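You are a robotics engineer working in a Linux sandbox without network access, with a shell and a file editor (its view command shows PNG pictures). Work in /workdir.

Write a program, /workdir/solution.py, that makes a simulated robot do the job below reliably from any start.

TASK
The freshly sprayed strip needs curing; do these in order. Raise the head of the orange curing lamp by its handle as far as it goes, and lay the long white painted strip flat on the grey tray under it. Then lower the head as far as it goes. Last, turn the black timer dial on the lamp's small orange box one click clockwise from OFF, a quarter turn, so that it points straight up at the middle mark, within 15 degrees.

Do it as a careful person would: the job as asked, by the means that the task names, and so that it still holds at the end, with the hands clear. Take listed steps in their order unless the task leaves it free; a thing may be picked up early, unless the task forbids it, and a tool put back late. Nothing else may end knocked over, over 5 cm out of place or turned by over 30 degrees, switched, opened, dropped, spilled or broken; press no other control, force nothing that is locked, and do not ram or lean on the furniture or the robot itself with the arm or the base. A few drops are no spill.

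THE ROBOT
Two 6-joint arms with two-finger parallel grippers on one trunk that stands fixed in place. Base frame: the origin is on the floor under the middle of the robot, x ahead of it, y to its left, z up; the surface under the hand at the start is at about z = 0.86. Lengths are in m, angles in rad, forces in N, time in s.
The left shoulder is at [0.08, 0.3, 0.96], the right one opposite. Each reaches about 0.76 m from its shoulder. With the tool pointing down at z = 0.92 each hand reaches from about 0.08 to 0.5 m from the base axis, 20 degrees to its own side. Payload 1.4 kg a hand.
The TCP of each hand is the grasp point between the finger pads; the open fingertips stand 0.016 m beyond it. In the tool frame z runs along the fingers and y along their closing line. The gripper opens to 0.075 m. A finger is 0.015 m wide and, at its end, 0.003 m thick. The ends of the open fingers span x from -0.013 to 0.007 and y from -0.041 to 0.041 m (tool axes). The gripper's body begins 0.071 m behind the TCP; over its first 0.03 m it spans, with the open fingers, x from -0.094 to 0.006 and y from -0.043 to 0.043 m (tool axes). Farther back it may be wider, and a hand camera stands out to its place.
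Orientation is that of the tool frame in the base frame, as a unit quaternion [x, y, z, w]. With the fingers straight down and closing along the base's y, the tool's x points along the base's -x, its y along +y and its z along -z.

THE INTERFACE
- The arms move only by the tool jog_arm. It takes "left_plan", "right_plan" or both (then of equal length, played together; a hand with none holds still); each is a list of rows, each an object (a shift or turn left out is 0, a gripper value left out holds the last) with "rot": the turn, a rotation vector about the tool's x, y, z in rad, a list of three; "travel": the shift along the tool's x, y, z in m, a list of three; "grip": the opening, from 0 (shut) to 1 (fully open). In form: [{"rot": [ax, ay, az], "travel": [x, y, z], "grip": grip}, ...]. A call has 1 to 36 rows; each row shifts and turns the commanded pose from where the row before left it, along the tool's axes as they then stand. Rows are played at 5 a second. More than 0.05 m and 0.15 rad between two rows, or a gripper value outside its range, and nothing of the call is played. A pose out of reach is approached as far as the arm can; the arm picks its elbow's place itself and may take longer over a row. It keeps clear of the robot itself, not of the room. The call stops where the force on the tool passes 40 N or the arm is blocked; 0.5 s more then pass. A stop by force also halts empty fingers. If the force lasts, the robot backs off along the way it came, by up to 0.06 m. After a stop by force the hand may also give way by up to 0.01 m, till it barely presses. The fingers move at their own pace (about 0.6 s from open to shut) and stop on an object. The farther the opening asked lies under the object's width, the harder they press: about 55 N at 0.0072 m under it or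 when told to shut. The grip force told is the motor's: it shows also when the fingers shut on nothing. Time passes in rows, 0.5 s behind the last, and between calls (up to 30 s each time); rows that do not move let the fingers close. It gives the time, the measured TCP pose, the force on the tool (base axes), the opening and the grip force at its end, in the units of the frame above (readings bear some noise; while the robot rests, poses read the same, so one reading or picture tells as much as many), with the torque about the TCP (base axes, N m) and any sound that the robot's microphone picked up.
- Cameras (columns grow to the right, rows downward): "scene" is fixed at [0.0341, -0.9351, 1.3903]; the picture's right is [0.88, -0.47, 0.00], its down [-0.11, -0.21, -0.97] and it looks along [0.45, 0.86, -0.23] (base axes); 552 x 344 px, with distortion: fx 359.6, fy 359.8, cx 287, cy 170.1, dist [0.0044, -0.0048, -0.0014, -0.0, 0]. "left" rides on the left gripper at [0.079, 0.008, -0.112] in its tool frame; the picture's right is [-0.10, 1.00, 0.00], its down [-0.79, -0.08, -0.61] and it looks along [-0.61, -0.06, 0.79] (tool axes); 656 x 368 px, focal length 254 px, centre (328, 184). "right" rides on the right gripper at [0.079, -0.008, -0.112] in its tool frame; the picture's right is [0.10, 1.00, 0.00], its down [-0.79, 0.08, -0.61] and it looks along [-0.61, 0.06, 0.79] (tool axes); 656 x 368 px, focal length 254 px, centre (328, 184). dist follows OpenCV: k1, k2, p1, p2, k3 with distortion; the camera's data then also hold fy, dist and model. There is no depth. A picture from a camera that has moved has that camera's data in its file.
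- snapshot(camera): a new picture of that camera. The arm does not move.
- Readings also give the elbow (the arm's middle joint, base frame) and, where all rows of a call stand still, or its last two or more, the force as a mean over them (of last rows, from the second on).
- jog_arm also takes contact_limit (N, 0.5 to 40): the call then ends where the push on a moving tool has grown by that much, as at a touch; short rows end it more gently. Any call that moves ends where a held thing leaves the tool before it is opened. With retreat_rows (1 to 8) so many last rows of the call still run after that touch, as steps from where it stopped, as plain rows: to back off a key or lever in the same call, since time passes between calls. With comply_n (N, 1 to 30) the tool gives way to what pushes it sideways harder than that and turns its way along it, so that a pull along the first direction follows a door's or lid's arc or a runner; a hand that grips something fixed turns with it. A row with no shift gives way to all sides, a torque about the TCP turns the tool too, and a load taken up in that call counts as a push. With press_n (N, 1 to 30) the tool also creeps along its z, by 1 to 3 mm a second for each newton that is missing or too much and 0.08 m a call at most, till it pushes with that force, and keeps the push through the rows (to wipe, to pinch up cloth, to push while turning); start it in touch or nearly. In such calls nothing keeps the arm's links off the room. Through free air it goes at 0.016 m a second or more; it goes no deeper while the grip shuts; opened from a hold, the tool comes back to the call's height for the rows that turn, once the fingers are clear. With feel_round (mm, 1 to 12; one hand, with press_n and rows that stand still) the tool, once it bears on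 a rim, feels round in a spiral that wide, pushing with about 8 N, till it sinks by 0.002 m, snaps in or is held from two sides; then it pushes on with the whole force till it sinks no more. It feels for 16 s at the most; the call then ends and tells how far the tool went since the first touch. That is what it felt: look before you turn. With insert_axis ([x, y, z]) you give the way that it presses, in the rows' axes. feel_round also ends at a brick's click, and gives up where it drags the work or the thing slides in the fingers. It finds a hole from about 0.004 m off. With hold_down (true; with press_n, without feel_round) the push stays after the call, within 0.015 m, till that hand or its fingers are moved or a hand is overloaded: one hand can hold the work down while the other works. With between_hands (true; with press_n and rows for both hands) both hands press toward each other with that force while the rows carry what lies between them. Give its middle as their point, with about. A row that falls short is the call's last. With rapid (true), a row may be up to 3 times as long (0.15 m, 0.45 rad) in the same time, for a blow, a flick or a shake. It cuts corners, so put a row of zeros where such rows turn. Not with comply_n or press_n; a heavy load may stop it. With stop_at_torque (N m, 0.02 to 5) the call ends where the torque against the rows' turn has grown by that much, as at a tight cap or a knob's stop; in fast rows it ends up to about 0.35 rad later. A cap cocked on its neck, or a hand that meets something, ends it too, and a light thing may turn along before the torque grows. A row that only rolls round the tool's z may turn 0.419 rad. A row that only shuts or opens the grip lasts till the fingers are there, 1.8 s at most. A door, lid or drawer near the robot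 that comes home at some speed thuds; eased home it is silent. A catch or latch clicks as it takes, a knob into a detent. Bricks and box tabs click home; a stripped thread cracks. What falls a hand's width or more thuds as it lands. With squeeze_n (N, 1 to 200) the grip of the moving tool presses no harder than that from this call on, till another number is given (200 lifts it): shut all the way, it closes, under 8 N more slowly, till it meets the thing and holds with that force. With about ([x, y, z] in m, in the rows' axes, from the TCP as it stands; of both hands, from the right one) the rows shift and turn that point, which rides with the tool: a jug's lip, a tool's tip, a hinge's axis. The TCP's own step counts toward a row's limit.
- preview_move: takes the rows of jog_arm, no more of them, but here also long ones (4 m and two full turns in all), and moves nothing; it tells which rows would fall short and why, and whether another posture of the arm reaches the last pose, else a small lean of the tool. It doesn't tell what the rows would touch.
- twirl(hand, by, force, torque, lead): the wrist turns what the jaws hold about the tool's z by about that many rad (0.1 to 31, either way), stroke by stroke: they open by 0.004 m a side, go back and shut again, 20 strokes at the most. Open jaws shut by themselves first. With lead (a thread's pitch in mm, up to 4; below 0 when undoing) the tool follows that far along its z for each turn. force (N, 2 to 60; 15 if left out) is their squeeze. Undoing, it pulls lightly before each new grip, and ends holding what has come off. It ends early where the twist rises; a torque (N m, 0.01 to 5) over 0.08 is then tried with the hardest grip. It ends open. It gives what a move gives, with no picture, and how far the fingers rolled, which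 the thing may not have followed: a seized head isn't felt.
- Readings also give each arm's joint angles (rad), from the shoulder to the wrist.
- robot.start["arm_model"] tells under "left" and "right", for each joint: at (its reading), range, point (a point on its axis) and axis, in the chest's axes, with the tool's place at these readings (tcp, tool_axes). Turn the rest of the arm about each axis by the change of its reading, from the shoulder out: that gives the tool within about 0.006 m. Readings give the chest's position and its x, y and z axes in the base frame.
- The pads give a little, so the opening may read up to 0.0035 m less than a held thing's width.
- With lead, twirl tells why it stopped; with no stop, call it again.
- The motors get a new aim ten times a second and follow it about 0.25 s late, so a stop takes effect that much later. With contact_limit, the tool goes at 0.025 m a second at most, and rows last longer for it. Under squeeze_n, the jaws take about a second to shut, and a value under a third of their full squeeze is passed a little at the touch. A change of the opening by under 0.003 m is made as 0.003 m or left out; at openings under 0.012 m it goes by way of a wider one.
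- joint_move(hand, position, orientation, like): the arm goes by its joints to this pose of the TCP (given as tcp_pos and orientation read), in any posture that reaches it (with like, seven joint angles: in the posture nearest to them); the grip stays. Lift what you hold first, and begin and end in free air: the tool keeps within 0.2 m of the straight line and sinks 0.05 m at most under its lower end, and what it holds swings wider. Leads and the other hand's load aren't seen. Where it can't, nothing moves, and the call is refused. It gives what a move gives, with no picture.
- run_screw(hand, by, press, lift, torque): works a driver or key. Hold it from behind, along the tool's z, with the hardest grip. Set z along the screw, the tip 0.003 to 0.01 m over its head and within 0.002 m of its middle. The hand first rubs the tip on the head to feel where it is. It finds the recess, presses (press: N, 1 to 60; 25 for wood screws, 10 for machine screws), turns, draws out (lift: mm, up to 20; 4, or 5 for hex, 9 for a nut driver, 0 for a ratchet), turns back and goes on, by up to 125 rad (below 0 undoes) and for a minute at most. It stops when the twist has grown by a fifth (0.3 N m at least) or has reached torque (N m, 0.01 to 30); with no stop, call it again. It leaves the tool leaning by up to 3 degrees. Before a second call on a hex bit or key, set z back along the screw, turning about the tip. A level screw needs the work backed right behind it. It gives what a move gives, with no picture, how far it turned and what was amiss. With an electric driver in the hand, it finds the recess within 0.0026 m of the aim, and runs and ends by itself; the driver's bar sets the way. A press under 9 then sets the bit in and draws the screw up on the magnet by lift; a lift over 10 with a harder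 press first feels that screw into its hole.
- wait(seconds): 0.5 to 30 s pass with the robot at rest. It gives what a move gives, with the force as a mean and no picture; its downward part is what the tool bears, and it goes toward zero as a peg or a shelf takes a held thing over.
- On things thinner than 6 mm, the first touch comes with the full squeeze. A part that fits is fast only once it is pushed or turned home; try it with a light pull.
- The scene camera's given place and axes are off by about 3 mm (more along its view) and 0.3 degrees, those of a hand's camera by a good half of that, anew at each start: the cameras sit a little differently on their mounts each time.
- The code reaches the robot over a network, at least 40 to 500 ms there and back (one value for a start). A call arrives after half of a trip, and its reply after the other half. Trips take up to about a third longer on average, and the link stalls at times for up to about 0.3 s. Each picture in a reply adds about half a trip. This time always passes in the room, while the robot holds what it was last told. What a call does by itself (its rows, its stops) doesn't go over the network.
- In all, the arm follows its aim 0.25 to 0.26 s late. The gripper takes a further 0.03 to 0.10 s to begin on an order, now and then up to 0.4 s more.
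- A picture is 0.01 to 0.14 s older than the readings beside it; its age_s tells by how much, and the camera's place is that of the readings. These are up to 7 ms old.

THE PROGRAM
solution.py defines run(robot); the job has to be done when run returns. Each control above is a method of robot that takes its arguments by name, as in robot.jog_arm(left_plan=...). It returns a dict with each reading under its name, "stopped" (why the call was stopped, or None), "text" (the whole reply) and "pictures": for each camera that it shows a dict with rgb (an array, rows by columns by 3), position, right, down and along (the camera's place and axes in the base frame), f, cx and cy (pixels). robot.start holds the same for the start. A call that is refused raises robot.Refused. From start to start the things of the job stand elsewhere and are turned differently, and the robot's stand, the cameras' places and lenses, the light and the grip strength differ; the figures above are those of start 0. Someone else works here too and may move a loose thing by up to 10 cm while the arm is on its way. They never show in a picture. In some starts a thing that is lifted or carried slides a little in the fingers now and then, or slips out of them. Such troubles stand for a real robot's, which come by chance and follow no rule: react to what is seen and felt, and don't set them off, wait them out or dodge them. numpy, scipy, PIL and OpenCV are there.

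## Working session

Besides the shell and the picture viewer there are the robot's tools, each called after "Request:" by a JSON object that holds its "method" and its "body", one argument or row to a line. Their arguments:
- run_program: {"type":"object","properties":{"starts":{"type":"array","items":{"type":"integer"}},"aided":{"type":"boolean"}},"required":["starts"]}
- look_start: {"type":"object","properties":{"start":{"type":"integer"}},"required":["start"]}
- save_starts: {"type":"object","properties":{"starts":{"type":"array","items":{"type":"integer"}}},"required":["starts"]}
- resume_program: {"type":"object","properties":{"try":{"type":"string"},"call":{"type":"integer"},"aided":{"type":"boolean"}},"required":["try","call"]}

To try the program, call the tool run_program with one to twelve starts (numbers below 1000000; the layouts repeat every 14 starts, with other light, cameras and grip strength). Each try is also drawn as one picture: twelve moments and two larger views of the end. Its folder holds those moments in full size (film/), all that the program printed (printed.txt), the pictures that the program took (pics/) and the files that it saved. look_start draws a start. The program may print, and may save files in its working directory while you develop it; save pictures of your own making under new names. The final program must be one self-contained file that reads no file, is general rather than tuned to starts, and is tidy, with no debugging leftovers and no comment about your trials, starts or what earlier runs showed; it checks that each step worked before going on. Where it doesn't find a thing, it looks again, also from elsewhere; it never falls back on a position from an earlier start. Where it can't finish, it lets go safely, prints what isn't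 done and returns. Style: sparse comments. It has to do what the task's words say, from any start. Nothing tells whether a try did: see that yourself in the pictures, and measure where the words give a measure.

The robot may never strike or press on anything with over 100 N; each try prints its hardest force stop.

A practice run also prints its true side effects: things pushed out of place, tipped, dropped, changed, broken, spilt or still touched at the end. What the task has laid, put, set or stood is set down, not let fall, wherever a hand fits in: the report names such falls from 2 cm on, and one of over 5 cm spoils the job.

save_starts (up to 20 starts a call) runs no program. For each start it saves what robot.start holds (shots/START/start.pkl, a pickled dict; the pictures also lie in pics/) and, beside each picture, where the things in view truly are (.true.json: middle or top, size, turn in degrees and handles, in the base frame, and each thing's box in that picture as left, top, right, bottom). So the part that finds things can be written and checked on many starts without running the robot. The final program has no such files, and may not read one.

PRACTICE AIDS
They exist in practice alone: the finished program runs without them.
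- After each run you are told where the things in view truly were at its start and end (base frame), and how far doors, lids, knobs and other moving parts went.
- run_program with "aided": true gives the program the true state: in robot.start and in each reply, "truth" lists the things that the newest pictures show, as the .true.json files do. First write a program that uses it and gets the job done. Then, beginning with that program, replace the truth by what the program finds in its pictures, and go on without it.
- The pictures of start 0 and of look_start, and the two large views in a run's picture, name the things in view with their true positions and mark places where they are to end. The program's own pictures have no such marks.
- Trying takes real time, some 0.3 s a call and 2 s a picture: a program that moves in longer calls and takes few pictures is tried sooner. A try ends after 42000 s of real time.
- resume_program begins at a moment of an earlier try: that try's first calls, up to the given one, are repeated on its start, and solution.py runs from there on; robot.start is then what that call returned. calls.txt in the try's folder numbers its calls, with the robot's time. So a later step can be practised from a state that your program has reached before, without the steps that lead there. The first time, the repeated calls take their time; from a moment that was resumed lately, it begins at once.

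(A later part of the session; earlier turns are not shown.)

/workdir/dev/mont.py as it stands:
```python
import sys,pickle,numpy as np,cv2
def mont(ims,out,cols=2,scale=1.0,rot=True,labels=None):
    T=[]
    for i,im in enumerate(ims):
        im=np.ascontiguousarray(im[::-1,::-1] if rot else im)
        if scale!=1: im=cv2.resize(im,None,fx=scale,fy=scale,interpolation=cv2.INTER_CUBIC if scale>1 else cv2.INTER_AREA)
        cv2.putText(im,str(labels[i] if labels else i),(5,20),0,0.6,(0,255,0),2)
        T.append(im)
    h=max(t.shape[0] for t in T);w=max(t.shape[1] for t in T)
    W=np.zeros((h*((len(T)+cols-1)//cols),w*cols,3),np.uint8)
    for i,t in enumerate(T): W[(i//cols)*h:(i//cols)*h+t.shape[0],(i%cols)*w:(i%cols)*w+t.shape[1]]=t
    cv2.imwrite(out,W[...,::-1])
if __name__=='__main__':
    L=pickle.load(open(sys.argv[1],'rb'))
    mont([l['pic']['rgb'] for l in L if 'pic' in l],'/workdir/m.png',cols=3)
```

```bash
cd /workdir/dev; cat src/b_vision.py
```

```text
def line(a, b, outward, contrast, step=.006):
    """Points along an edge, each with its tangent, its outward side and the contrast to expect
    from outside to inside, as weights on brightness, warmth and redness."""
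    a, b = np.array(a, float), np.array(b, float)
    length, tangent = norm(b - a), unit(b - a)
    spots = np.linspace(.003, length - .003, int(np.clip(length / step, 4, 30)))
    return np.array([[a + s * tangent, tangent, outward, contrast] for s in spots])


def border(box, contrast):
    """The four edges of a flat box, or of a box's top."""
    i, j = (1, 2) if box[0, 0] == box[1, 0] else (0, 1)
    edges = []
    for across, along in ((i, j), (j, i)):
        for end in (0, 1):
            a, b = box[1].copy(), box[1].copy()
            a[across] = b[across] = box[end, across]
            a[along] = box[0, along]
            edges.append(line(a, b, np.eye(3)[across] * (2 * end - 1), contrast))
    return edges


def outline(box, eye, contrast):
    facing = [eye < box[0], eye > box[1]]
    edges = []
    for along, i, j in ((0, 1, 2), (1, 0, 2), (2, 0, 1)):
        for end_i, end_j in np.ndindex(2, 2):
            a, outward = box[0].copy(), np.zeros(3)
            a[i], a[j] = box[end_i, i], box[end_j, j]
            outward[i], outward[j] = 2 * end_i - 1, 2 * end_j - 1
            b = a.copy()
            b[along] = box[1, along]
            if facing[end_i][i] != facing[end_j][j] and b[2] > LABEL[1, 2]:
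                edges.append(line(a, b, outward, contrast, .012))
    return edges


def edges_of(part, eye):
    if part == "lamp":
        edges = border(LABEL, (0, 2, 0)) + border(TRAY, (.1, -4, 0))
        if eye[0] < TIMER[0, 0] - .03:
            edges += border(PANEL, (1, -2, -4)) + border(DISPLAY, (0, 0, -5))
        return edges + outline(COLUMN, eye, (0, -6, 0))
    if part == "head":
        return outline(HEAD, eye, (-.5, 0, 4))
    if part == "strip":
        return border(STRIP + PAINT * UP, (2, -1.5, 0))
    if part == "mixer":
        return [line((0, 0, 0), (.3, 0, 0), (0, -1, 0), (0, -3, 0)),
                line((0, 0, 0), (0, .2, 0), (-1, 0, 0), (0, -3, 0))]
    if part == "bench":
        return [line((0, y, 0), (0, y + .3, 0), (-1, 0, 0), (2, 0, 0)) for y in (-.2, .1, .4)]
    fingers = [((-.01364, .0375, .006), (-.03369, .0375, -.025), (0, -1, 0)),
               ((.008, .03903, .012), (.008, .04341, -.012), (0, 1, 0)),
               ((.008, .04703, -.022), (.008, .05621, -.044), (0, 1, 0))]
    return [line(*np.multiply(edge, (1, side, 1)), (-1, 0, 0), .003)
            for edge in fingers for side in (1, -1)]


def finger_hulls(opening):
    tip = [[.008, 0, .017], [-.008, 0, .017], [.008, .003, .017]]
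    waist = [[.009, .006, -.018], [-.03, 0, -.018], [.008, 0, -.018]]
    root = [[.009, .024, -.052]] + [[x, y, -.07] for x in (.008, -.07) for y in (0, .024)]
    return [(np.array(hull) + [0, opening / 2, 0]) * [1, side, 1]
            for hull in (tip + waist, waist + root) for side in (1, -1)]


def sample(image, pixels):
    grid = np.clip(pixels, -9, 9999).reshape(-1, pixels.shape[-2], 2).astype(np.float32)
    values = cv2.remap(image, grid, None, cv2.INTER_LINEAR, borderMode=cv2.BORDER_REPLICATE)
    return values.reshape(*pixels.shape[:-1], -1)


class Picture:
    """A hand camera's picture; fitting a part to it updates the belief."""

    def __init__(self, arm, shot):
        self.arm, self.belief, self.reading = arm, arm.belief, arm.reading()
        self.focal, self.centre = shot["f"], np.array([shot["cx"], shot["cy"]]) - .5
        axes = np.transpose([shot["right"], shot["down"], shot["along"]])
        self.mount = inv(self.reading) @ frame(shot["position"], rotvec_of(axes))
        self.rgb = cv2.GaussianBlur(np.asarray(shot["rgb"], np.float32), (0, 0), .7)
        red, green, blue = np.log(self.rgb + 8).transpose(2, 0, 1)
        self.features = np.dstack([(red + green + blue) / 3, red - blue, red - green])
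        self.hidden = self.gripper_mask(arm.opening())
        self.belief.reset("play", 0, np.array([2.4, .8, .5, .5, 1, 1, .3, .3, .3]) / 1000)

    def gripper_mask(self, opening):
        body = corners(np.array([[-.094, -.044, -.101], [.008, .044, -.07]]))
        rail = corners(np.array([[-.01, -.037, -.075], [.008, .024, -.062]])) + [0, opening / 2, 0]
        mask = np.zeros(self.rgb.shape[:2], np.uint8)
        for hull in finger_hulls(opening) + [body, rail * [1, self.arm.sign, 1]]:
            pixels = self.pixels(apply(inv(self.mount), hull)).round().astype(np.int32)
            cv2.fillConvexPoly(mask, cv2.convexHull(pixels), 1)
        mask = cv2.dilate(mask, np.ones((15, 15), np.uint8))
        mask[:3] = mask[-3:] = mask[:, :3] = mask[:, -3:] = 1
        return mask.astype(np.float32)

    def pixels(self, points):
        return points[..., :2] / np.maximum(points[..., 2:], 1e-3) * self.focal + self.centre

    def camera(self, part="lamp", x=None):
        """The camera's pose in the frame of a part."""
        x = self.belief.x if x is None else x
        error = x[..., self.belief.slots[self.arm.side + " camera"]]
        camera = frame(error[..., :3]) @ self.mount @ frame(rotvec=error[..., 3:])
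        if part == "fingers":
            return camera
        camera = self.arm.actual(self.reading, x) @ camera
        return camera if part == "lamp" else inv(self.belief.pose(part, x)) @ camera

    def project(self, points, part="lamp", x=None):
        return self.pixels(apply(inv(self.camera(part, x)), points))

    def visible(self, points, part="lamp", x=None):
        if part == "fingers":
            return np.ones(len(points), bool)
        seen = apply(inv(self.camera(part, x)), points)
        clear = (seen[:, 2] > .03) & (sample(self.hidden, self.pixels(seen)[:, None]).ravel() < .5)
        solids = self.belief.solids()
        screens = [("lamp", solids[name]) for name in ("timer", "dial", "column")]
        if part != "mixer":
            screens += [("lamp", solids[name]) for name in ("console", "mixer")]
        screens += [("head", HEAD), ("head", HANDLE)]
        if part != "strip" and self.belief.knows("strip"):
            screens.append(("strip", STRIP))
        for owner, box in screens:
            camera = self.camera(owner, x)
            rays = seen @ camera[:3, :3].T + 1e-12
            limits = (box + [[.001], [-.001]] - place_of(camera))[:, None] / rays
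            enter, leave = limits.min(0).max(1), limits.max(0).min(1)
            clear &= (enter > leave) | (enter < 0) | (enter > 1 - .004 / norm(rays, axis=1))
        return clear

    def expected(self, part, x):
        """Visible edge points of a part, their normals in the picture, contrasts, and how many
        of them share each one's edge."""
        edges = edges_of(part, place_of(self.camera(part, x)))
        owner = np.repeat(np.arange(len(edges)), [len(edge) for edge in edges])
        edges = np.concatenate(edges)
        keep = self.visible(edges[:, 0], part, x)
        points, tangent, outward, contrast = edges[keep].transpose(1, 0, 2)
        pixels = self.project(points, part, x)
        normal = unit(self.project(points + 1e-4 * tangent, part, x) - pixels)[:, ::-1] * [1, -1]
        away = self.project(points + 1e-4 * outward, part, x) - pixels
        normal *= np.sign(dot(away, normal))[:, None]
        return points, normal, contrast, np.bincount(owner[keep], minlength=1)[owner[keep]]

    def linearise(self, points, normal, part, x):
        pixels = self.project(points, part, np.vstack([x, x + 1e-5 * np.eye(len(x))]))
        return pixels[0], dot(pixels[1:] - pixels[0], normal).T / 1e-5

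    def search(self, part, limit):
        """Annealed random search for the state under which the part's edges show best."""
        prior = x = self.belief.x
        points, normal, _, _ = self.expected(part, x)
        if len(points) < 10:
            return x
        root = np.linalg.cholesky(self.belief.cov)
        slopes = self.linearise(points, normal, part, x)[1] @ root / np.sqrt(len(points))
        _, spread, ways = np.linalg.svd(slopes, full_matrices=False)
        spread, ways = np.maximum(spread[:6], 1e-6), ways[:6] @ root.T
        ways *= np.minimum(1.3, limit / spread)[:, None]
        tries = RANDOM.normal(size=(1200, 6))
        for reach in (7, 7, 6, 5, 4, 4, 3, 3, 2, 2):
            if reach > min(spread[0], limit) + 1:
                continue
            points, normal, contrast, peers = self.expected(part, x)
            if len(points) < 10:
                break
            smooth = cv2.GaussianBlur(self.features, (0, 0), reach / 2.5)
            pixels = self.project(points, part, prior + tries @ ways)
            step = sample(smooth, pixels - reach * normal) - sample(smooth, pixels + reach * normal)
            shown = np.tanh(np.maximum(dot(step, contrast), 0))
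            shown *= 1 - sample(self.hidden, pixels)[..., 0]
            score = np.average(shown, 1, peers ** -.5) - .004 * dot(tries, tries)
            elite = tries[np.argsort(-score)[:40]]
            x = prior + elite[0] @ ways
            scatter = .35 * np.cov(elite.T) + 1e-4 * np.eye(6)
            jitter = RANDOM.multivariate_normal(np.zeros(6), scatter, 600)
            tries = np.vstack([elite[0], elite[RANDOM.integers(0, 40, 600)] + jitter])
        return x

    def match(self, pixels, normal, contrast, reach):
        """How far along its normal each edge point really lies, and the contrast there."""
        offsets = np.arange(-reach - 3, reach + 3.1, .5)
        scan = pixels[:, None] + offsets[:, None] * normal[:, None]
        scans = np.array([scan + side * normal[:, None, ::-1] * [1, -1] for side in (-1.5, 0, 1.5)])
        profile = dot(sample(self.features, scans).mean(0), contrast[:, None])
        colour = sample(self.rgb, scans).mean(0)
        step = profile[:, 3:-9] - profile[:, 9:-3]
        rows = np.arange(len(pixels))
        at = np.argmax(step * (1 - .3 * (offsets[6:-6] / reach) ** 2), 1) + 6
        strength = step[rows, at - 6]
        change = colour[rows, at + 5] - colour[rows, at - 5]
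        slope = np.gradient(dot(colour, change[:, None]), axis=1)
        at += np.argmax(slope[rows[:, None], at[:, None] + np.arange(-3, 4)], 1) - 3
        a, b, c = (slope[rows, at + k] for k in (-1, 0, 1))
        peak = np.clip(.5 * (a - c) / np.minimum(a - 2 * b + c, -1e-6), -1, 1)
        return offsets[at] + .5 * peak, strength

    def fit(self, part, limit=40, least=.65):
        """Fit a part, searching about `limit` pixels around; keep the fit only if it is good."""
        prior, information = self.belief.x, inv(self.belief.cov)
        x = self.search(part, limit)
        for reach in (5, 4, 3, 2, 2):
            points, normal, contrast, peers = self.expected(part, x)
            if len(points) < 15:
                return False
            pixels, slopes = self.linearise(points, normal, part, x)
            offset, strength = self.match(pixels, normal, contrast, reach)
            offset -= GLARE if part == "strip" else 0
            change = np.zeros(len(x))
            for _ in range(5):
                miss = offset - slopes @ change
                weight = (strength > .25) / (.09 + .03 * peers) / (1 + (4 * miss / reach) ** 2) ** 2
                total = information + slopes.T @ (slopes * weight[:, None])
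                pull = slopes.T @ (weight * offset) - information @ (x - prior)
                change = np.linalg.solve(total, pull)
            x = x + change
        agree = (strength > .25) & (np.abs(miss) < 1)
        surprise = (x - prior) @ information @ (x - prior)
        shares = 1 / np.maximum(peers, 8) if part in ("strip", "mixer") else None
        if np.average(agree, weights=shares) < least or surprise > 30:
            return False
        cov = inv(total)
        self.belief.x, self.belief.cov = x, (cov + cov.T) / 2
        return True

    def find_lamp(self, bench_height):
        """Start from the yellow warning label on the tray's front edge."""
        _, warmth, redness = self.features.transpose(2, 0, 1)
        yellow = ((warmth - 2 * redness > .5) & (self.hidden < .5)).astype(np.uint8)
        yellow = cv2.morphologyEx(yellow, cv2.MORPH_CLOSE, np.ones((5, 5), np.uint8))
        blobs = cv2.findContours(yellow, cv2.RETR_EXTERNAL, cv2.CHAIN_APPROX_NONE)[0]
        camera, before = self.reading @ self.mount, self.belief.saved()
        for blob in sorted(blobs, key=cv2.contourArea, reverse=True)[:6]:
            rays = vec(*((blob[:, 0] - self.centre) / self.focal).T, 1) @ camera[:3, :3].T
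            spots = place_of(camera) + rays * (bench_height + .015 - camera[2, 3]) / rays[:, 2:]
            middle, size, angle = cv2.minAreaRect(spots[:, :2].astype(np.float32))
            if not (.08 < max(size) < .2 and .008 < min(size) < .06):
                continue
            yaw = np.radians((angle + 90 * (size[0] > size[1]) + 90) % 180 - 90)
            origin = frame((*middle, bench_height), yaw * UP) @ frame((-LABEL[:, 0].mean(), 0, 0))
            self.belief.reset("lamp", (*place_of(origin), yaw), (.1, .1, .01, .3))
            if self.fit("lamp", 12):
                return True
        self.belief.x, self.belief.cov = before
        return False

    def strip_candidate(self, floor):
        """The best match of the strip's outline in a view from above, if it lay at this height."""
        cell, reach = .003, 140
        centre = self.camera() @ [0, 0, .2, 1]
        steps = np.arange(-reach, reach + 1) * cell
        ground = vec(centre[0] + steps, centre[1] + steps[:, None], floor + 2 * STRIP[1, 2])
        flat = ground.reshape(-1, 3)
        seen = np.concatenate([self.visible(chunk) for chunk in np.array_split(flat, 4)])
        features, seen = sample(self.features, self.project(ground)), seen.reshape(ground.shape[:2])
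        white = (features[..., 0] > np.percentile(self.features[..., 0], 70)) & (features[..., 1] < .13)
        on_tray = distance(ground * [1, 1, 0], TRAY) <= 0
        allowed = on_tray if floor else ~on_tray & (ground[..., 0] > self.belief["bench"] - .02)
        layers = np.dstack([features @ [2, -1.5, 0], seen, seen * (white - .6), allowed]).astype(np.float32)
        half_length, half_width = np.round(STRIP[1, :2] / cell).astype(int)
        best = (-np.inf, None)
        for angle in range(-90, 90, 3):
            turn = cv2.getRotationMatrix2D((reach, reach), angle, 1)
            pale, seen, white, allowed = cv2.split(cv2.warpAffine(layers, turn, layers.shape[:2]))
            sides = []
            for axis, half, span in ((0, half_width, (2 * half_length, 1)),
                                     (1, half_length, (1, 2 * half_width))):
                for way in (1, -1):
                    step = np.roll(pale, 2 * way, axis) - np.roll(pale, -2 * way, axis)
                    known = np.roll(seen, 2, axis) * np.roll(seen, -2, axis)
                    edge = cv2.blur(known * (np.clip(step / .6, 0, 1) - .4), span)
                    sides.append(np.roll(edge, -way * half, axis))
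            allowed *= cv2.blur(white, (2 * half_length, 2 * half_width)) > .05
            score = 1.5 * np.minimum(*sides[:2]) + .25 * sum(sides) - (allowed < .5)
            row, column = np.unravel_index(score.argmax(), score.shape)
            if score[row, column] > best[0]:
                spot = centre[:2] + cell * (cv2.invertAffineTransform(turn) @ [column, row, 1] - reach)
                best = (score[row, column], (*spot, floor + STRIP[1, 2], np.radians(angle), 0, 0))
        return best

    def find_strip(self):
        before = self.belief.saved()
        candidates = [self.strip_candidate(floor) for floor in (0, TRAY[1, 2])]
        for score, pose in sorted(candidates, reverse=True):
            self.belief.reset("strip", pose, (.04, .04, .0005, .2, .005, .003))
            if pose[2] < TRAY[1, 2] and tray_gap(self.belief.pose("strip")) < .005:
                self.belief.loosen("strip", (0, 0, .006, 0, .15, .05))
            if score > .3 and self.fit("strip", 4, .75):
                return True
        self.belief.x, self.belief.cov = before
        return False

    def pointer(self):
        """The angle of the dial's white line in degrees, clockwise from OFF; None if unseen."""
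        angles = np.radians(np.arange(-60, 240, 1.5))[:, None, None, None]
        shifts = vec(0, *np.mgrid[-3:3.1:.5, -3:3.1:.5].reshape(2, -1, 1, 1)) / 1000
        along, across = np.linspace(.002, .014, 9), np.array([[-.0035], [0], [.0035]])
        spots = DIAL_FACE + shifts + vec(0, along * np.cos(angles) - across * np.sin(angles),
                                         along * np.sin(angles) + across * np.cos(angles))
        if not self.visible(spots[::20, 0, 1, -1]).all():
            return None
        shine = sample(self.features, self.project(spots).reshape(len(angles), -1, 2))[..., 0]
        shine = shine.reshape(spots.shape[:-1])
        ridge = shine[:, :, 1] - np.maximum(shine[:, :, 0], shine[:, :, 2])
        score = (ridge.mean(-1) - ridge.std(-1)).max(1)
        return np.degrees(angles.ravel()[score.argmax()]) if score.max() > .25 else None
```

```bash
cd /workdir/dev; cat src/c_arm.py
```

```text
def hand_shape(opening, sign):
    """Balls (centre, radius) that cover the hand, in the tool frame."""
    finger = [[.003, 0, .012], [-.005, 0, .012], [.004, .001, -.005], [-.017, 0, -.005],
              [.004, .007, -.028], [-.033, .002, -.028], [.004, .013, -.04], [.004, .02, -.052],
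              [-.025, .02, -.055], [-.055, .02, -.06], [.004, .02, -.07], [-.03, .02, -.07],
              [-.066, .02, -.07]]
    balls = [[x, side * (y + opening / 2), z, .004] for x, y, z in finger for side in (1, -1)]
    balls += [[x, y, -.086, .018] for x in (-.01, -.044, -.078) for y in (-.028, 0, .028)]
    balls += [[-.044, 0, -.125, .042], [.086, sign * .008, -.121, .03], [.035, 0, -.12, .02]]
    return np.array(balls)


class Arm:
    """One arm. Poses are true poses in the lamp's frame unless they are called readings."""

    def __init__(self, robot, side, belief):
        self.robot, self.side, self.belief, self.reply = robot, side, belief, robot.start
        self.sign = 1 if side == "left" else -1
        points = apply(frame(robot.start["chest position"]),
                       np.array(robot.start["arm_model"][side]["point"]))
        self.base = vec(points[0, 0], points[0, 1], points[1, 2])
        self.aim, self.adrift, self.hold, self.load = self.reading(), False, None, 0
        points, axes, _ = self.posture(self.aim)
        self.lever = np.cross(axes, place_of(self.aim) - points)
        belief.reset(side + " joints", np.radians([0, .25, .3, .4, 0, 0]),
                     np.radians([.9, 1.1, 1.1, 3, 1.8, 3.5]))
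        belief.reset(side + " shift", 0, [.003] * 3)
        belief.reset(side + " camera", 0, [.0015] * 3 + [.003] * 3)

    def reading(self):
        turn = Rotation.from_quat(self.reply[self.side + "_orientation"])
        return frame(self.reply[self.side + "_tcp_pos"], turn.as_rotvec())

    def opening(self):
        return self.reply[self.side + "_grip_width"]

    def force(self):
        return np.array(self.reply[self.side + "_contact_force"])

    def lookout(self, yaw=0, tilt=30):
        """A reading close to the shoulder and short of the bench, from which the work is seen."""
        return tool(self.base + [.23, -.05 * self.sign, .12], yaw, tilt)

    def posture(self, pose):
        """Points and axes of the six joints, and about how far the pose is within reach."""
        x, y, z = (pose[..., :3, i] for i in range(3))
        wrist = pose[..., :3, :3] @ WRIST + place_of(pose)
        out = unit((wrist - self.base) * [1, 1, 0])
        side = np.cross(UP, out)
        link = unit(z - dot(z, side)[..., None] * side)
        shoulder, knuckle = self.base + .02 * out, wrist - WRIST_LINK * link
        span, way = norm(knuckle - shoulder, axis=-1, keepdims=True), unit(knuckle - shoulder)
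        along = (UPPER_ARM ** 2 - FOREARM ** 2 + span ** 2) / (2 * span)
        height = np.sqrt(np.maximum(UPPER_ARM ** 2 - along ** 2, 0))
        elbow = shoulder + along * way + height * np.cross(way, side)
        swivel, forearm = np.cross(link, side), unit(knuckle - elbow)
        bend = np.arctan2(dot(np.cross(forearm, link), side), dot(forearm, link))
        roll = np.arctan2(dot(y, swivel), -dot(x, swivel))
        slack = np.min([.51 - span[..., 0], span[..., 0] - .12, .15 * (1.78 - bend),
                        .15 * (bend + 1.29), .15 * (2.05 - np.abs(roll)),
                        .15 * (np.arccos(np.abs(dot(z, side))) - .15), dot(wrist - self.base, out) - .05], 0)
        points = np.stack(np.broadcast_arrays(self.base, shoulder, elbow, knuckle, wrist, wrist), -2)
        return points, np.stack(np.broadcast_arrays(UP, side, side, side, swivel, z), -2), slack

    def skewed(self, pose, offsets):
        points, axes, _ = self.posture(pose)
        for i in reversed(range(6)):
            point = points[..., i, :]
            turn = frame(point, axes[..., i, :] * offsets[..., i, None])
            turn[..., :3, 3] -= dot(turn[..., :3, :3], point[..., None, :])
            pose = turn @ pose
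        return pose

    def actual(self, reading, x):
        joints, shift, play = (x[..., self.belief.slots[name]]
                               for name in (self.side + " joints", self.side + " shift", "play"))
        moved = frame(shift + play[..., 6:] - joints @ self.lever)
        return inv(self.belief.pose("lamp", x)) @ moved @ self.skewed(reading, joints + play[..., :6])

    def unshifted(self):
        joints, shift = self.belief[self.side + " joints"], self.belief[self.side + " shift"]
        return frame(joints @ self.lever - shift) @ self.belief.pose("lamp")

    def reading_for(self, pose):
        return self.skewed(self.unshifted() @ pose, -self.belief[self.side + " joints"])

    def pose_for(self, reading):
        return inv(self.unshifted()) @ self.skewed(reading, self.belief[self.side + " joints"])

    def pose(self):
        return self.pose_for(self.reading())

    def slack(self, poses):
        return np.minimum(self.posture(self.reading_for(poses))[2],
                          self.posture(self.unshifted() @ poses)[2])

    def give(self, readings, lean=0):
        """How far each joint yields for each newton that the hand pushes upward with, and `lean`
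        times that outward."""
        points, axes, _ = self.posture(readings)
        push = UP + lean * np.cross(axes[..., 1:2, :], UP)
        return dot(np.cross(axes, place_of(readings)[..., None, :] - points), push) / STIFFNESS

    def straining(self, poses, force, lean=0):
        """The command under which the hand, held at these poses, pushes upward with this force."""
        readings = self.reading_for(poses)
        return self.skewed(readings, force * self.give(readings, lean))

    def clearances(self, poses, opening=OPENING, ignore=()):
        """For each solid, how far hand, wrist and forearm stay from it."""
        hand = hand_shape(opening, self.sign)
        points, axes, _ = self.posture(self.unshifted() @ poses)
        elbow, knuckle, wrist = (points[..., i, :] for i in (2, 3, 4))
        arm = [wrist, wrist + .06 * axes[..., 4, :]]
        arm += [knuckle + share * (elbow - knuckle) for share in (0, .2, .4, .6, .8, 1)]
        arm = apply(inv(self.unshifted()), np.stack(arm, -2))
        balls = np.concatenate([apply(poses, hand[:, :3]), arm], -2)
        radii = np.r_[hand[:, 3], [.04] * 8]
        gaps = [distance(balls, box) for name, box in self.belief.solids().items() if name not in ignore]
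        if "strip" not in ignore and self.belief.knows("strip"):
            gaps.append(distance(apply(inv(self.belief.pose("strip")), balls), STRIP))
        return (np.array(gaps) - radii).min(-1)

    def risk(self, poses, opening=OPENING, ignore=(), scale=.007):
        return (peril(self.clearances(poses, opening, ignore), scale).sum(0)
                + peril(self.slack(poses), .004))

    def play(self, rows, **options):
        for first in range(0, len(rows), 36):
            self.reply = self.robot.jog_arm(**{self.side + "_plan": rows[first:first + 36]}, **options)
            if self.reply["stopped"] or "out of reach" in self.reply["text"]:
                self.aim, self.adrift = self.reading(), True
                return False
        return True

    def steer(self, readings, step=.035, turn=.12, **options):
        """Lead the commanded pose through these readings. False if the arm was stopped."""
        rows = []
        for goal in readings:
            change = inv(self.aim) @ goal
            count = int(max(norm(place_of(change)) / step, norm(rotvec_of(change)) / turn)) + 1
            for pose in between(self.aim, goal, np.arange(1, count + 1) / count):
                change, self.aim = inv(self.aim) @ pose, pose
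                rows.append({"travel": place_of(change).tolist(), "rot": rotvec_of(change).tolist()})
        self.aim = frame(place_of(self.aim), rotvec_of(self.aim))
        return self.play(rows + [{}], **options)

    def regain(self):
        """A stop moves the commanded pose; in free air this makes it known again."""
        if self.adrift:
            with suppress(self.robot.Refused):
                self.reply = self.robot.joint_move(
                    hand=self.side, position=self.reply[self.side + "_tcp_pos"],
                    orientation=self.reply[self.side + "_orientation"],
                    like=self.reply[self.side + "_joint angles"])
                self.aim, self.adrift = self.reading(), False

    def move(self, poses, **options):
        return self.steer(self.straining(np.reshape(poses, (-1, 4, 4)), self.load), **options)

    def shift(self, way, **options):
        return self.steer([frame(self.belief.pose("lamp")[:3, :3] @ way) @ self.aim], **options)

    def travel(self, goal):
        """Go through free air by way of two points chosen to keep clear of everything."""
        self.regain()
        start, opening = self.pose(), self.opening()

        def route(v):
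            v = v.reshape(-1, 2, 4)
            vias = start @ frame(rotvec=v[..., 3:] * rotvec_of(inv(start) @ goal))
            vias[..., :3, 3] = v[..., :3]
            stops = np.stack(np.broadcast_arrays(start, vias[:, 0], vias[:, 1], goal), 1)
            return between(stops[:, :-1], stops[:, 1:], np.arange(1, 7) / 6).reshape(len(v), -1, 4, 4)

        def cost(v):
            poses = route(v)
            before = np.concatenate([np.broadcast_to(start, poses[:, :1].shape), poses[:, :-1]], 1)
            steps = norm((poses - before)[..., :3, :] * [.1, .1, .1, 1], axis=(-2, -1))
            return dot(steps, 1 + 30 * self.risk(poses, opening, scale=.012)) + 5 * dot(steps, steps)

        guess = np.c_[place_of(between(start, goal, [1 / 3, 2 / 3])), [1 / 3, 2 / 3]].ravel()
        if self.risk(route(guess), opening, scale=.012).max() > .1:
            guess = minimise(cost, guess, [.06, .06, .06, .2] * 2, 8, 80)
        return self.move(route(guess)[0, 5::6])

    def park(self, yaw=0, tilt=30):
        self.travel(self.pose_for(self.lookout(yaw, tilt)))

    def miss(self, pose):
        wanted, reading = self.reading_for(pose), self.reading()
        return place_of(wanted) - place_of(reading), rotvec_of(wanted @ inv(reading))

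    def nudge(self, pose, spare=0, **options):
        """Shift the command by what the hand lacks to be at the pose, sparing a small error in
        height. False if the hand does not follow."""
        miss, twist = self.miss(pose)
        miss[2] *= abs(miss[2]) > spare
        aim = frame(rotvec=twist) @ self.aim
        aim[:3, 3] = place_of(self.aim) + miss
        if norm(place_of(aim) - place_of(self.reading_for(pose))) > .045 + .01 * self.load:
            self.adrift = True
            return False
        return self.steer([aim], **options)

    def settle(self, pose, across=.0015, height=.0035):
        """Nudge until the soft joints have really brought the hand to the pose."""
        for _ in range(7):
            miss, twist = self.miss(pose)
            if norm(miss[:2]) < across and abs(miss[2]) < height and norm(twist) < 12 * across:
                return True
            if not self.nudge(pose, height / 2):
                return False
        return norm(self.miss(pose)[0] / [across, across, height]) < 2

    def bear(self, pose):
        """Correct the load that the commands allow for, from how far the hand hangs under the pose."""
        for _ in range(3):
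            sag = self.miss(pose)[0][2]
            if -.006 < sag < .003:
                return
            self.load += .8 * sag / dot(self.give(self.reading()) ** 2, STIFFNESS)
            self.load = np.clip(self.load, 0, 6)
            self.move(pose)

    def grip(self, opening, **options):
        return self.play([{"grip": opening / OPENING}, {}, {}], **options)

    def look(self):
        return Picture(self, self.robot.snapshot(camera=self.side)["pictures"][self.side])
```

```bash
cd /workdir/dev; cat src/d_job.py
```

```text
def lying(v, floor):
    """The strip's pose for (x, y, yaw) when it is level with its underside at this height."""
    return frame(vec(v[..., 0], v[..., 1], floor + STRIP[1, 2]), v[..., 2:3] * UP)


def tip_depth(tilt):
    return .017 * np.cos(np.radians(tilt)) + .008 * np.sin(np.radians(tilt))


def hold_at(offset, tilt):
    """The hand in the strip's frame, taking it by its bare sides."""
    return tool(vec(offset - .005, 0, STRIP[0, 2] + .003 + tip_depth(tilt)), 0, tilt)


def dial_grip(angle, back=0):
    """The hand on the dial's bar at this angle, slanted so that it stays clear of the bench."""
    return frame(DIAL_FACE, vec(np.radians(angle - 90), 0, 0)) @ tool((-.005 - back, 0, .006), 0, 55)


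def approach(grip):
    """Where the hand looks from, where it hovers, and the grip itself."""
    return np.array([raised(grip, HOVER) @ frame((0, 0, -.045)), raised(grip, HOVER), grip])


def grip_risk(arm, strip, hold, stages=3):
    """The risk of the open hand's last stages on its way to the strip."""
    ignore = UNDERFOOT + ("tray",) * bool(strip[..., 2, 3].mean() > TRAY[1, 2])
    return arm.risk(approach(strip @ hold)[-stages:], ignore=ignore, scale=.005).sum(0)


class Job:
    def __init__(self, robot):
        self.robot, self.belief = robot, Belief()
        self.belief.reset("lamp", 0, [1] * 4)
        self.belief.reset("head", HEAD_TRAVEL / 2, [.035])
        self.belief.reset("strip", 0, [1] * 6)
        self.belief.reset("play", 0, [.001] * 9)
        self.forget_surroundings()
        self.left, self.right = Arm(robot, "left", self.belief), Arm(robot, "right", self.belief)

    def forget_surroundings(self):
        self.belief.reset("bench", TRAY[0, 0] - .1, [.03])
        self.belief.reset("mixer", (TRAY[0, 0] - .03, TIMER[1, 1] + .26), [.04] * 2)

    def survey(self):
        for arm in (self.left, self.right):
            Picture(arm, self.robot.start["pictures"][arm.side]).fit("fingers")
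            arm.steer([frame((0, 0, .03)) @ arm.aim, frame((-.08, 0, .04)) @ arm.aim, arm.lookout()])
        self.find_lamp()

    def find_lamp(self):
        arm = self.right
        if self.belief.knows("lamp"):
            arm.park()
        for yaw, tilt in ((0, 30), (20, 35), (-20, 35), (45, 35), (0, 50), (-40, 30)):
            arm.steer([arm.lookout(yaw, tilt)])
            picture = arm.look()
            if picture.find_lamp(arm.base[2] - .1):
                self.forget_surroundings()
                picture.fit("bench")
                return
        raise Unfinished("the lamp was not found")

    def handle_height(self):
        return HANDLE[:, 2].mean() - self.belief["head"][0]

    def see_head(self):
        picture = self.right.look()
        return picture.fit("lamp") and picture.fit("head")

    def find_head(self):
        for y, z, tilt in ((0, .32, 60), (-.06, .28, 65), (.06, .26, 55), (0, .34, 70)):
            self.right.travel(tool((-.26, y, z), 0, tilt))
            if self.see_head():
                return
            self.find_lamp()
        raise Unfinished("the lamp head was not found")

    def handle_grip(self, end):
        """The wrist is soft, so the hand is swung sideways to give the load a short lever; the
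        elbow is kept bent, as a straight one makes the force reading unsteady."""
        arm = self.right
        heights = np.array([[self.handle_height()], [end]])

        def grips(v, back=0):
            pose = tool(vec(HANDLE[0, 0] + .007 - back, v[..., 0], heights), 0, v[..., 2], -90)
            return pose @ frame(rotvec=np.radians(vec(0, v[..., 1], 0)))

        def cost(v):
            poses = grips(v)
            readings = arm.reading_for(poses)
            strained = arm.straining(poses, 35 if end > heights[0, 0] else -20)
            span = norm(arm.posture(readings)[0][..., 3, :] - arm.base, axis=-1).max(0)
            return (300 * np.abs(arm.give(readings)).max((0, 2)) + 2 * peril(.53 - span, .03)
                    + arm.risk(poses[0], .03, ("handle",), .004) + peril(arm.slack(poses[1]), .004)
                    + peril(arm.slack(grips(v, .04)[0]) + .005, .004)
                    + peril(arm.posture(strained)[2].min(0) + .005, .004)
                    + peril(.04 - np.abs(v[:, 0]), .003))

        return grips(minimise(cost, (0, 40, 95), (.015, 12, 6))[None])[0, 0]

    def heave(self, grip, end, first, last):
        """One even stroke: take up the force `first`, go to the stop with up to `last`, ease off."""
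        arm = self.right
        here = at_height(grip, arm.pose()[2, 3])
        there = at_height(grip, end + .008 * np.sign(last))
        rows = int(min(16, 3 + abs(there[2, 3] - here[2, 3]) / .006))
        shares = np.r_[np.arange(1, rows + 1) / rows, 1]
        poses = [*[here] * 8, *between(here, there, shares), *[at_height(grip, end)] * 6]
        forces = np.r_[np.linspace(0, first, 9)[1:], first + (last - first) * shares,
                       np.linspace(last, 0, 7)[1:]]
        arm.steer(arm.straining(np.array(poses), forces[:, None], LEAN), step=.045)
        arm.move(at_height(grip, arm.pose()[2, 3]))
        return abs(arm.pose()[2, 3] - end) < .005

    def move_head(self, slide, forces):
        arm, end = self.right, HANDLE[:, 2].mean() - slide
        forces = iter(forces)
        arm.grip(.045)
        self.find_head()
        for _ in range(4):
            grip = self.handle_grip(end)
            arm.travel(frame((-.05, 0, 0)) @ grip)
            if not self.see_head():
                self.find_head()
                arm.travel(frame((-.05, 0, 0)) @ grip)
            grip = at_height(grip, self.handle_height())
            arm.settle(frame((-.035, 0, 0)) @ grip, .003, .004)
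            arm.move(grip, step=.015)
            arm.settle(grip, .002, .003)
            arm.grip(0)
            if .008 < arm.opening() < .022:
                any(self.heave(grip, end, *pair) for pair in forces)
            arm.grip(.045)
            self.belief.reset("head", HANDLE[:, 2].mean() - arm.pose()[2, 3], [.012])
            self.belief.loosen("lamp", (.002, .002, 0, .01))
            arm.shift((-.055, 0, 0))
            if not self.see_head():
                self.find_head()
            if abs(self.belief["head"][0] - slide) < .004:
                return arm.park()
        raise Unfinished("the lamp head does not go to its stop")

    def strip_risk(self, poses):
        """How near the strip comes to things, and its middle to the edge of the bench."""
        rim, solids = apply(poses, STRIP_RIM), self.belief.solids()
        edge = solids.pop("bench")[0, 0]
        gaps = np.array([distance(rim, box).min(-1) for box in solids.values()])
        return peril(gaps, .005).sum(0) + peril(poses[..., 0, 3] - edge - .008, .005)

    def plan_carry(self, arm):
        """Choose the grip and where to set the strip down: on the tray by the right hand, and by
        the left, which cannot reach the tray, on the bench in front of it."""
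        onto_tray, edge = arm is self.right, self.belief["bench"][0]
        floor, heading = TRAY[1, 2] * onto_tray, -arm.sign * np.pi / 2
        turned = frame(rotvec=np.pi * UP)

        def cost(v, strip):
            hold, goal = hold_at(v[:, 0], v[:, 1]), lying(v[:, 2:], floor)
            total = (grip_risk(arm, strip, hold) + grip_risk(arm, goal, hold, 2)
                     + 5 * peril(arm.slack(raised(strip @ hold, HOVER)), .009)
                     + self.strip_risk(raised(goal, LIFT)) + (v[:, 0] / .06) ** 2
                     + peril(.115 - np.abs(v[:, 0]), .003) + peril(37 - v[:, 1], 2) + peril(v[:, 1] - 10, 4))
            if onto_tray:
                skew = heading - v[:, 4]
                return (total + np.abs(v[:, 2]) / .08 + 3 * peril(v[:, 2] - TRAY[0, 0] - .012, .008)
                        + ((v[:, 3] + .5 * v[:, 2] * skew) / .02) ** 2 + (skew / .2) ** 2)
            return (total + grip_risk(self.right, goal @ turned, hold_at(0, 27))
                    + peril(v[:, 2] - edge - .015, .007) + (v[:, 3] - .1) ** 2 / .02
                    + ((v[:, 4] - heading) / .15) ** 2)

        plans = []
        for strip in (self.belief.pose("strip"), self.belief.pose("strip") @ turned):
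            guess = (0, 30, -.07, 0, heading - .2) if onto_tray else (0, 27, edge + .04, .12, heading)
            v = minimise(lambda v: cost(v, strip), guess, (.04, 5, .025, .02, .15), 12, 100)
            plans.append((cost(v[None], strip)[0], strip, hold_at(v[0], v[1]), lying(v[2:], floor)))
        _, strip, hold, goal = min(plans, key=lambda plan: plan[0])
        return (strip, hold, goal) if grip_risk(arm, strip, hold) + grip_risk(arm, goal, hold, 2) < 4 else None

    def plan_route(self, arm, hold, start, goal):
        """Level poses of the strip, low over bench and tray, from above `start` to above `goal`."""
        floor = max(start[2, 3], goal[2, 3]) - STRIP[1, 2] + LIFT
        start, goal = (np.r_[place_of(p)[:2], np.arctan2(p[1, 0], p[0, 0])] for p in (start, goal))
        weights = np.array([np.interp(np.arange(21), np.arange(0, 21, 5), k) for k in np.eye(5)]).T

        def route(v):
            stops = np.c_[np.tile(start, (len(v), 1)), v, np.tile(goal, (len(v), 1))]
            return weights @ stops.reshape(-1, 5, 3)

        def cost(v):
            path = route(v)
            poses, steps = lying(path, floor), norm(np.diff(path, axis=1) * [1, 1, .14], axis=-1)
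            risk = self.strip_risk(poses) + arm.risk(poses @ hold, .066, UNDERFOOT, .005)
            return dot(steps, 1 + 10 * (risk[:, 1:] + risk[:, :-1])) + 10 * dot(steps, steps)

        lane = (self.belief["bench"][0] + DIAL[0, 0]) / 2 - .02
        guesses = np.array([start + np.array(shares) * (goal - start) for shares in (
            [[.25] * 3, [.5] * 3, [.75] * 3], [[0, .7, .3], [.2, 1, .7], [.6, 1, 1]],
            [[.7, 0, .4], [1, .15, .9], [1, .6, 1]])])
        guesses[2, 1:, 0] = lane
        guess = guesses.reshape(3, 9)[cost(guesses.reshape(3, 9)).argmin()]
        best = minimise(cost, guess, [.015, .03, .12] * 3, 12, 80)
        return lying(route(best[None])[0], floor)

    def see_strip(self, arm):
        self.belief.loosen("strip", (.012, .012, 0, .08, 0, 0))
        for _ in range(2):
            picture = arm.look()
            picture.fit("lamp")
            if picture.fit("strip", 20, .85):
                if arm is self.left:
                    picture.fit("mixer")
                return True
            arm.play([{}])
        return False

    def nearer_first(self):
        past_timer = self.belief.knows("strip") and self.belief["strip"][1] < TIMER[0, 1]
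        return (self.right, self.left) if past_timer else (self.left, self.right)

    def find_strip(self):
        for yaw, tilt in ((0, 30), (30, 35), (-25, 30), (15, 15), (50, 35)):
            for arm in self.nearer_first():
                arm.park(-arm.sign * yaw, tilt)
                picture = arm.look()
                if not picture.fit("lamp") and yaw == 0:
                    self.find_lamp()
                if arm is self.left:
                    picture.fit("mixer")
                if picture.find_strip():
                    return
        raise Unfinished("the strip was not found")

    def take_strip(self, arm, strip, hold):
        """Close the hand on the strip, looking again on the way down. Returns where it lay."""
        arm.grip(OPENING)
        arm.travel(approach(strip @ hold)[0])
        for _ in range(4):
            if not self.see_strip(arm):
                return None
            seen = self.belief.pose("strip")
            seen = seen @ frame(rotvec=np.pi * UP * (dot(seen[:3, 0], strip[:3, 0]) < 0))
            change, strip = np.abs(apply(seen, STRIP) - apply(strip, STRIP)).max(), seen
            hover = raised(strip @ hold, HOVER)
            if change < .002 and norm(arm.miss(hover)[0] * [1, 1, .4]) < .0025:
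                break
            if change > .02 or not arm.settle(hover):
                return None
        for height in (.018, .009, .001):
            if not arm.nudge(raised(strip @ hold, height)):
                return None
        if not arm.settle(strip @ hold, .0025, .004):
            return None
        arm.grip(0)
        return strip if self.holds_strip(arm) else None

    def holds_strip(self, arm):
        return abs(arm.opening() - 2 * STRIP[1, 1]) < .006

    def carry_strip(self, arm, strip, hold, goal):
        strip = self.take_strip(arm, strip, hold)
        if strip is not None:
            route = self.plan_route(arm, hold, strip, goal) @ hold
            arm.hold, arm.load = hold, STRIP_WEIGHT
            for poses in np.split(route, [1, 6, 11, 16]):
                if (not arm.move(poses, step=.02) or not self.holds_strip(arm)
                        or norm(arm.miss(poses[-1])[0][:2]) > .02):
                    break
                arm.bear(poses[-1])
            else:
                arm.settle(route[-1], .003, .007)
            self.set_down(arm)
        arm.grip(OPENING)
        arm.shift((0, 0, HOVER + .005), step=.012)
        arm.park()

    def set_down(self, arm):
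        hold, arm.hold, arm.load = arm.hold, None, 0
        strip = arm.pose() @ inv(hold)
        spot = np.r_[strip[:2, 3], np.arctan2(strip[1, 0], strip[0, 0])]
        rest = lying(spot, TRAY[1, 2] * (tray_gap(strip) <= 0))
        self.belief.reset("strip", (*place_of(rest), spot[2], 0, 0), [.005] * 6)
        if self.holds_strip(arm):
            arm.move(raised(rest @ hold, -.003), step=.006)

    def skew(self):
        """How far the strip is turned from lying along the lamp head."""
        return np.pi / 2 - self.belief["strip"][3] % np.pi

    def push_strip(self):
        """The right hand cannot carry the strip far onto the tray, so two fingertips slide it on.
        They are set off toward the end that trails, which squares it up."""
        arm = self.right

        def fingertips(x, y):
            return tool((x - tip_depth(90 - PUSH_TILT), y, TRAY[1, 2] + .005 + tip_depth(PUSH_TILT)), 0, PUSH_TILT)

        def behind():
            (x, y), skew = self.belief["strip"][:2], self.skew()
            return fingertips(x - STRIP[1, 1] - .09 * abs(skew) - .015,
                              y + STRIP[1, 1] * skew - np.clip(.15 * skew, -.028, .028))

        arm.grip(OPENING)
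        arm.travel(raised(behind(), .06))
        if self.see_strip(arm):
            start = behind()
            end = fingertips(-STRIP[1, 1], start[1, 3])
            arm.move(raised(start, .01))
            arm.settle(start, .003, .003)
            steps = int(abs(end[0, 3] - start[0, 3]) / .02) + 1
            for pose in between(start, end, np.arange(1, steps + 1) / steps):
                if not arm.nudge(pose, step=.008) or norm(arm.miss(pose)[0]) > .015:
                    break
            arm.move(frame((-.03, 0, .01)) @ arm.pose())
        arm.park()

    def strip_within(self, area):
        """Whether the strip lies flat on the tray, inside this half length and half width."""
        rim = apply(self.belief.pose("strip"), corners(STRIP)[::2])
        return (np.abs(rim[:, :2]) < area).all() and np.abs(rim[:, 2] - TRAY[1, 2]).max() < .004

    def lay_strip(self):
        for _ in range(14):
            self.find_strip()
            (x, y), skew = self.belief["strip"][:2], self.skew()
            short = self.strip_within(np.inf) and x < -.015 and abs(skew) < .6
            if short and abs(y + .5 * x * skew) < .016 and abs(skew) < .1 - 3.5 * x:
                self.push_strip()
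            elif self.strip_within(CURED_AREA - .003):
                return
            else:
                for arm in self.nearer_first():
                    plan = self.plan_carry(arm)
                    if plan:
                        self.carry_strip(arm, *plan)
                        break
                else:
                    if not short:
                        break
                    self.push_strip()
        self.find_strip()
        if not self.strip_within(CURED_AREA + .025):
            raise Unfinished("the strip does not lie on the tray under the head")

    def read_dial(self):
        arm = self.left
        arm.grip(OPENING)
        for back, turn in ((.05, 90), (.08, 70), (.035, 80), (.12, 90)):
            arm.travel(dial_grip(turn, back))
            picture = arm.look()
            angle = picture.pointer() if picture.fit("lamp", least=.5) else None
            if angle is not None:
                return angle
            self.find_lamp()
        raise Unfinished("the timer's pointer was not seen")

    def set_timer(self):
        arm = self.left
        for _ in range(4):
            angle = self.read_dial()
            if abs(angle - 90) < 8:
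                return arm.park()
            # Near the robot the wrist cannot roll all the way back; the closing jaws make up for it.
            angle += min(range(15), key=lambda turn: turn / 15 + peril(arm.slack(dial_grip(angle + turn, .03))))
            arm.grip(.036)
            arm.travel(dial_grip(angle, .03))
            arm.look().fit("lamp", 10, .5)
            arm.settle(dial_grip(angle, .03), .002, .003)
            arm.nudge(dial_grip(angle), step=.008)
            arm.settle(dial_grip(angle), .002, .003)
            arm.grip(0)
            if .006 < arm.opening() < .02:
                arm.move(dial_grip(np.linspace(angle, 90, 19)[1:]))
                arm.settle(dial_grip(90), .003, .004)
            arm.grip(.036)
            arm.shift((-.04, 0, 0), step=.012)
        raise Unfinished("the timer does not point at the middle mark")

    def let_go(self):
        for arm in (self.left, self.right):
            with suppress(self.robot.Refused):
                if arm.hold is not None:
                    self.set_down(arm)
                arm.grip(OPENING)
                arm.steer([arm.aim @ frame((0, 0, -.04))], step=.012)
                if self.belief.knows("lamp"):
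                    arm.park()


def run(robot):
    job = Job(robot)
    steps = [("find the lamp", job.survey),
             ("raise the lamp head", lambda: job.move_head(0, RAISING)),
             ("lay the strip on the tray", job.lay_strip),
             ("lower the lamp head", lambda: job.move_head(HEAD_TRAVEL, LOWERING)),
             ("set the timer", job.set_timer)]
    try:
        while steps:
            steps[0][1]()
            steps.pop(0)
    except (Unfinished, robot.Refused, np.linalg.LinAlgError) as reason:
        job.let_go()
        print(f"Stopped: {reason}. Not done: {', '.join(name for name, _ in steps)}.")
```

```bash
cd /workdir/dev; cat src/hook.py src/x4.py; cat plan1.py refit.py show2.py; ls /workdir /workdir/runs | head -80
```

```text
# ---- development hook
import pickle, time
np.set_printoptions(precision=1, suppress=True, linewidth=170)
_OUT = open('dev.txt', 'w'); say = print
def print(*a): say(*a, file=_OUT); _OUT.flush()
LOG = []; PICS = []; VERB = 1
def TRUTH(rep): return {t['name']: t for t in rep.get('truth') or []}
_play = Arm.play
def play(self, rows, **o):
    aim = self.aim
    r = _play(self, rows, **o)
    now = self.reading()
    LOG.append(dict(side=self.side, aim=aim, rep={k: v for k, v in self.reply.items() if k != 'pictures'}, o=o))
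    if VERB or not r:
        print(' ', self.side[0], 't%.1f' % self.reply['time_s'], 'n%d' % len(rows), 'at', place_of(self.pose()) * 1000, 'lag', (place_of(now) - place_of(aim)) * 1000,
              np.degrees(rotvec_of(now @ inv(aim))), 'F', self.force(), 'w%.1f' % (self.opening() * 1000), (self.reply['stopped'] or '')[:75], self.reply.get('sound') or '')
    return r
Arm.play = play
_init = Picture.__init__
def init(self, arm, shot):
    _init(self, arm, shot); self.dbg = []
    PICS.append((self, dict(side=arm.side, rep={k: v for k, v in arm.reply.items() if k != 'pictures'}, pic=shot, x=self.belief.x.copy(), cov=self.belief.cov.copy(), slots=self.belief.slots)))
Picture.__init__ = init
_fit = Picture.fit
def fit(self, part, *a, **k):
    n = len(self.dbg); r = _fit(self, part, *a, **k)
    d = self.dbg[-1] if len(self.dbg) > n else None
    v = self.belief[part] if part in self.belief.slots else self.belief[self.arm.side + ' camera'][:3]
    print('    pic', len(PICS) - 1, part, 'OK' if r else 'FAIL', d and 'q%.2f n%d s%.0f' % (d[2].mean(), len(d[2]), d[3]), v[:3] * 1000, np.degrees(v[3:]))
    return r
Picture.fit = fit
def dump():
    for p, d in PICS: d['dbg'] = p.dbg
    pickle.dump(dict(log=LOG, pics=[d for _, d in PICS]), open('log.pkl', 'wb'))
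for nm in('find_strip','take_strip','carry_strip','push_strip','plan_carry','plan_route','move_head','set_timer','read_dial','set_down','heave'):
    def wrap(f,nm=nm):
        def g(self,*a,**k):
            print('>>',nm);r=f(self,*a,**k)
            if nm=='plan_carry' and r: print('   hold',place_of(r[1])*1000,'tilt %.0f'%np.degrees(np.arccos(-r[1][2,2])),'goal',place_of(r[2])*1000,np.degrees(rotvec_of(r[2])))
            if nm=='read_dial': print('   dial',r)
            if nm=='take_strip' and r is None: print('   TAKE FAILED')
            return r
        return g
    setattr(Job,nm,wrap(getattr(Job,nm)))
_run=run
def run(robot):
    try: _run(robot)
    finally: dump()
import pickle,sys,time,numpy as np,cv2
exec(''.join(open(f'/workdir/dev/src/{n}.py').read() for n in('a_base','b_vision','c_arm','d_job')))
np.set_printoptions(precision=0,suppress=True,linewidth=170)
class Rb: pass
rb=Rb();rb.start=pickle.load(open('../shots/9/start.pkl','rb'))
def mk(X,Y,s,floor=0):
    j=Job(rb);b=j.belief;b.reset('mixer',(-.177,.59),[.001]*2);b.reset('bench',-.24,[.001]);b.reset('lamp',(X,Y,.86,0),[.001]*4);b.reset('head',0,[.001])
    b.reset('strip',(s[0],s[1],floor+.0095,np.radians(s[2]),0,0),[.001]*6);return j
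def xyz(p): return np.r_[place_of(p)[:2]*1000,np.degrees(np.arctan2(p[1,0],p[0,0]))]
def check(j,arm):
    t=time.time();strip,hold,goal=j.plan_carry(arm);t1=time.time();route=j.plan_route(arm,hold,strip,goal);t2=time.time()
    fine=between(route[:-1],route[1:],np.arange(4)/4).reshape(-1,4,4);H=fine@hold
    sol=j.belief.solids();sol.pop('bench');rim=apply(fine,STRIP_RIM)
    print(arm.side[0],xyz(strip),'off %.0f tilt %.0f'%(hold[0,3]*1000,np.degrees(np.arccos(-hold[2,2]))),'goal',xyz(goal),'grip clr %.0f slack %.0f'%(arm.clearances(strip@hold,.075,UNDERFOOT).min()*1000,arm.slack(strip@hold)*1000),
      'route: hand %.0f slack %.0f strip %.0f edge %.0f'%(arm.clearances(H,.066,UNDERFOOT).min()*1000,arm.slack(H).min()*1000,min(distance(rim,b).min() for b in sol.values())*1000,(fine[:,0,3].min()+.24)*1000),'%.1f %.1fs'%(t1-t,t2-t1))
    return goal
S=[(.64,-.22,-.089,.457,-40),(.59,-.22,-.105,.46,3),(.69,-.17,-.09,.427,-10),(.64,-.17,-.108,.473,33),(.69,-.22,-.138,.46,15),(.64,-.22,-.022,.454,17),(.69,-.22,-.047,.471,-6),(.59,-.17,-.09,.444,35),(.69,-.22,-.003,.435,13),(.69,-.22,-.06,.374,6),(.69,-.22,.06,.44,13),(.69,-.22,.09,.44,13),(.69,-.17,-.2,.46,15),(.69,-.17,-.215,.3,-90)]
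if __name__=='__main__':
  for X,Y,*s in S:
    print(X,Y,end=' ');j=mk(X,Y,s);g=check(j,j.left);v=xyz(g);j=mk(X,Y,(v[0]/1000,v[1]/1000,v[2]));print('          ',end=' ');check(j,j.right)
import pickle,sys,time,glob,numpy as np,cv2
src=''.join(open(f'/workdir/dev/src/{n}.py').read() for n in('a_base','b_vision','c_arm','d_job'))
k="        surprise = (x - prior) @ information @ (x - prior)\n"
exec(src.replace(k,k+"        self.__dict__.setdefault('dbg',[]).append((part,pixels,agree,surprise))\n"))
np.set_printoptions(precision=1,suppress=True,linewidth=170)
from mont import mont
class Rb: pass
def load(run):
    return pickle.load(open(sorted(glob.glob('/workdir/runs/'+run))[-1]+'/log.pkl','rb'))['pics']
def at(P,i):
    rb=Rb();rb.start=P[0]['rep'];j=Job(rb);d=P[i];b=j.belief
    arm=getattr(j,d['side']);arm.reply=d['rep'];b.x,b.cov,b.slots=d['x'].copy(),d['cov'].copy(),dict(d['slots'])
    return j,arm,Picture(arm,d['pic'])
def dots(im,px,col,r=18):
    for u in px: cv2.circle(im,tuple((u*16).round().astype(int)),r,col,-1,cv2.LINE_AA,4)
def overlay(pic,part,x,im,col):
    p=pic.expected(part,x)[0];dots(im,pic.project(p,part,x),col)
import pickle,sys,glob,numpy as np,cv2
from mont import mont
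ims=[];labels=[];cache={}
for a in sys.argv[2:]:
    s,i=a.split(':');run=f'/workdir/runs/{sys.argv[1]}_start{s}'
    P=cache.get(run) or cache.setdefault(run,pickle.load(open(run+'/log.pkl','rb'))['pics']);p=P[int(i)]
    im=p['pic']['rgb'].copy()
    for part,px,ag,_ in p['dbg']:
        for u,g in zip(px,ag): cv2.circle(im,tuple((u*16).round().astype(int)),18,((0,255,0) if part!='strip' else (0,90,255)) if g else (255,0,255),-1,cv2.LINE_AA,4)
    ims.append(im);labels.append(a)
n=len(ims);mont(ims,'/workdir/m.png',cols=2 if n<=6 else 3,scale=1 if n<=6 else .8,labels=labels)
/workdir:
dev
m.png
m1.png
m2.png
m3.png
m_left.png
m_scene.png
pics
runs
shots
solution.py
start0

/workdir/runs:
002_start0
003_start0
004_start11
004_start2
004_start6
004_start9
005_start9
006_start9
007_start0
007_start1
007_start11
007_start12
007_start2
007_start23
007_start3
007_start37
008_start12
009_start11
009_start2
010_start1
010_start12
011_start2
012_start2
013_start11
013_start9
014_start0
014_start1
014_start10
014_start11
014_start12
014_start2
014_start3
014_start4
014_start5
014_start6
014_start7
014_start8
015_start2
```

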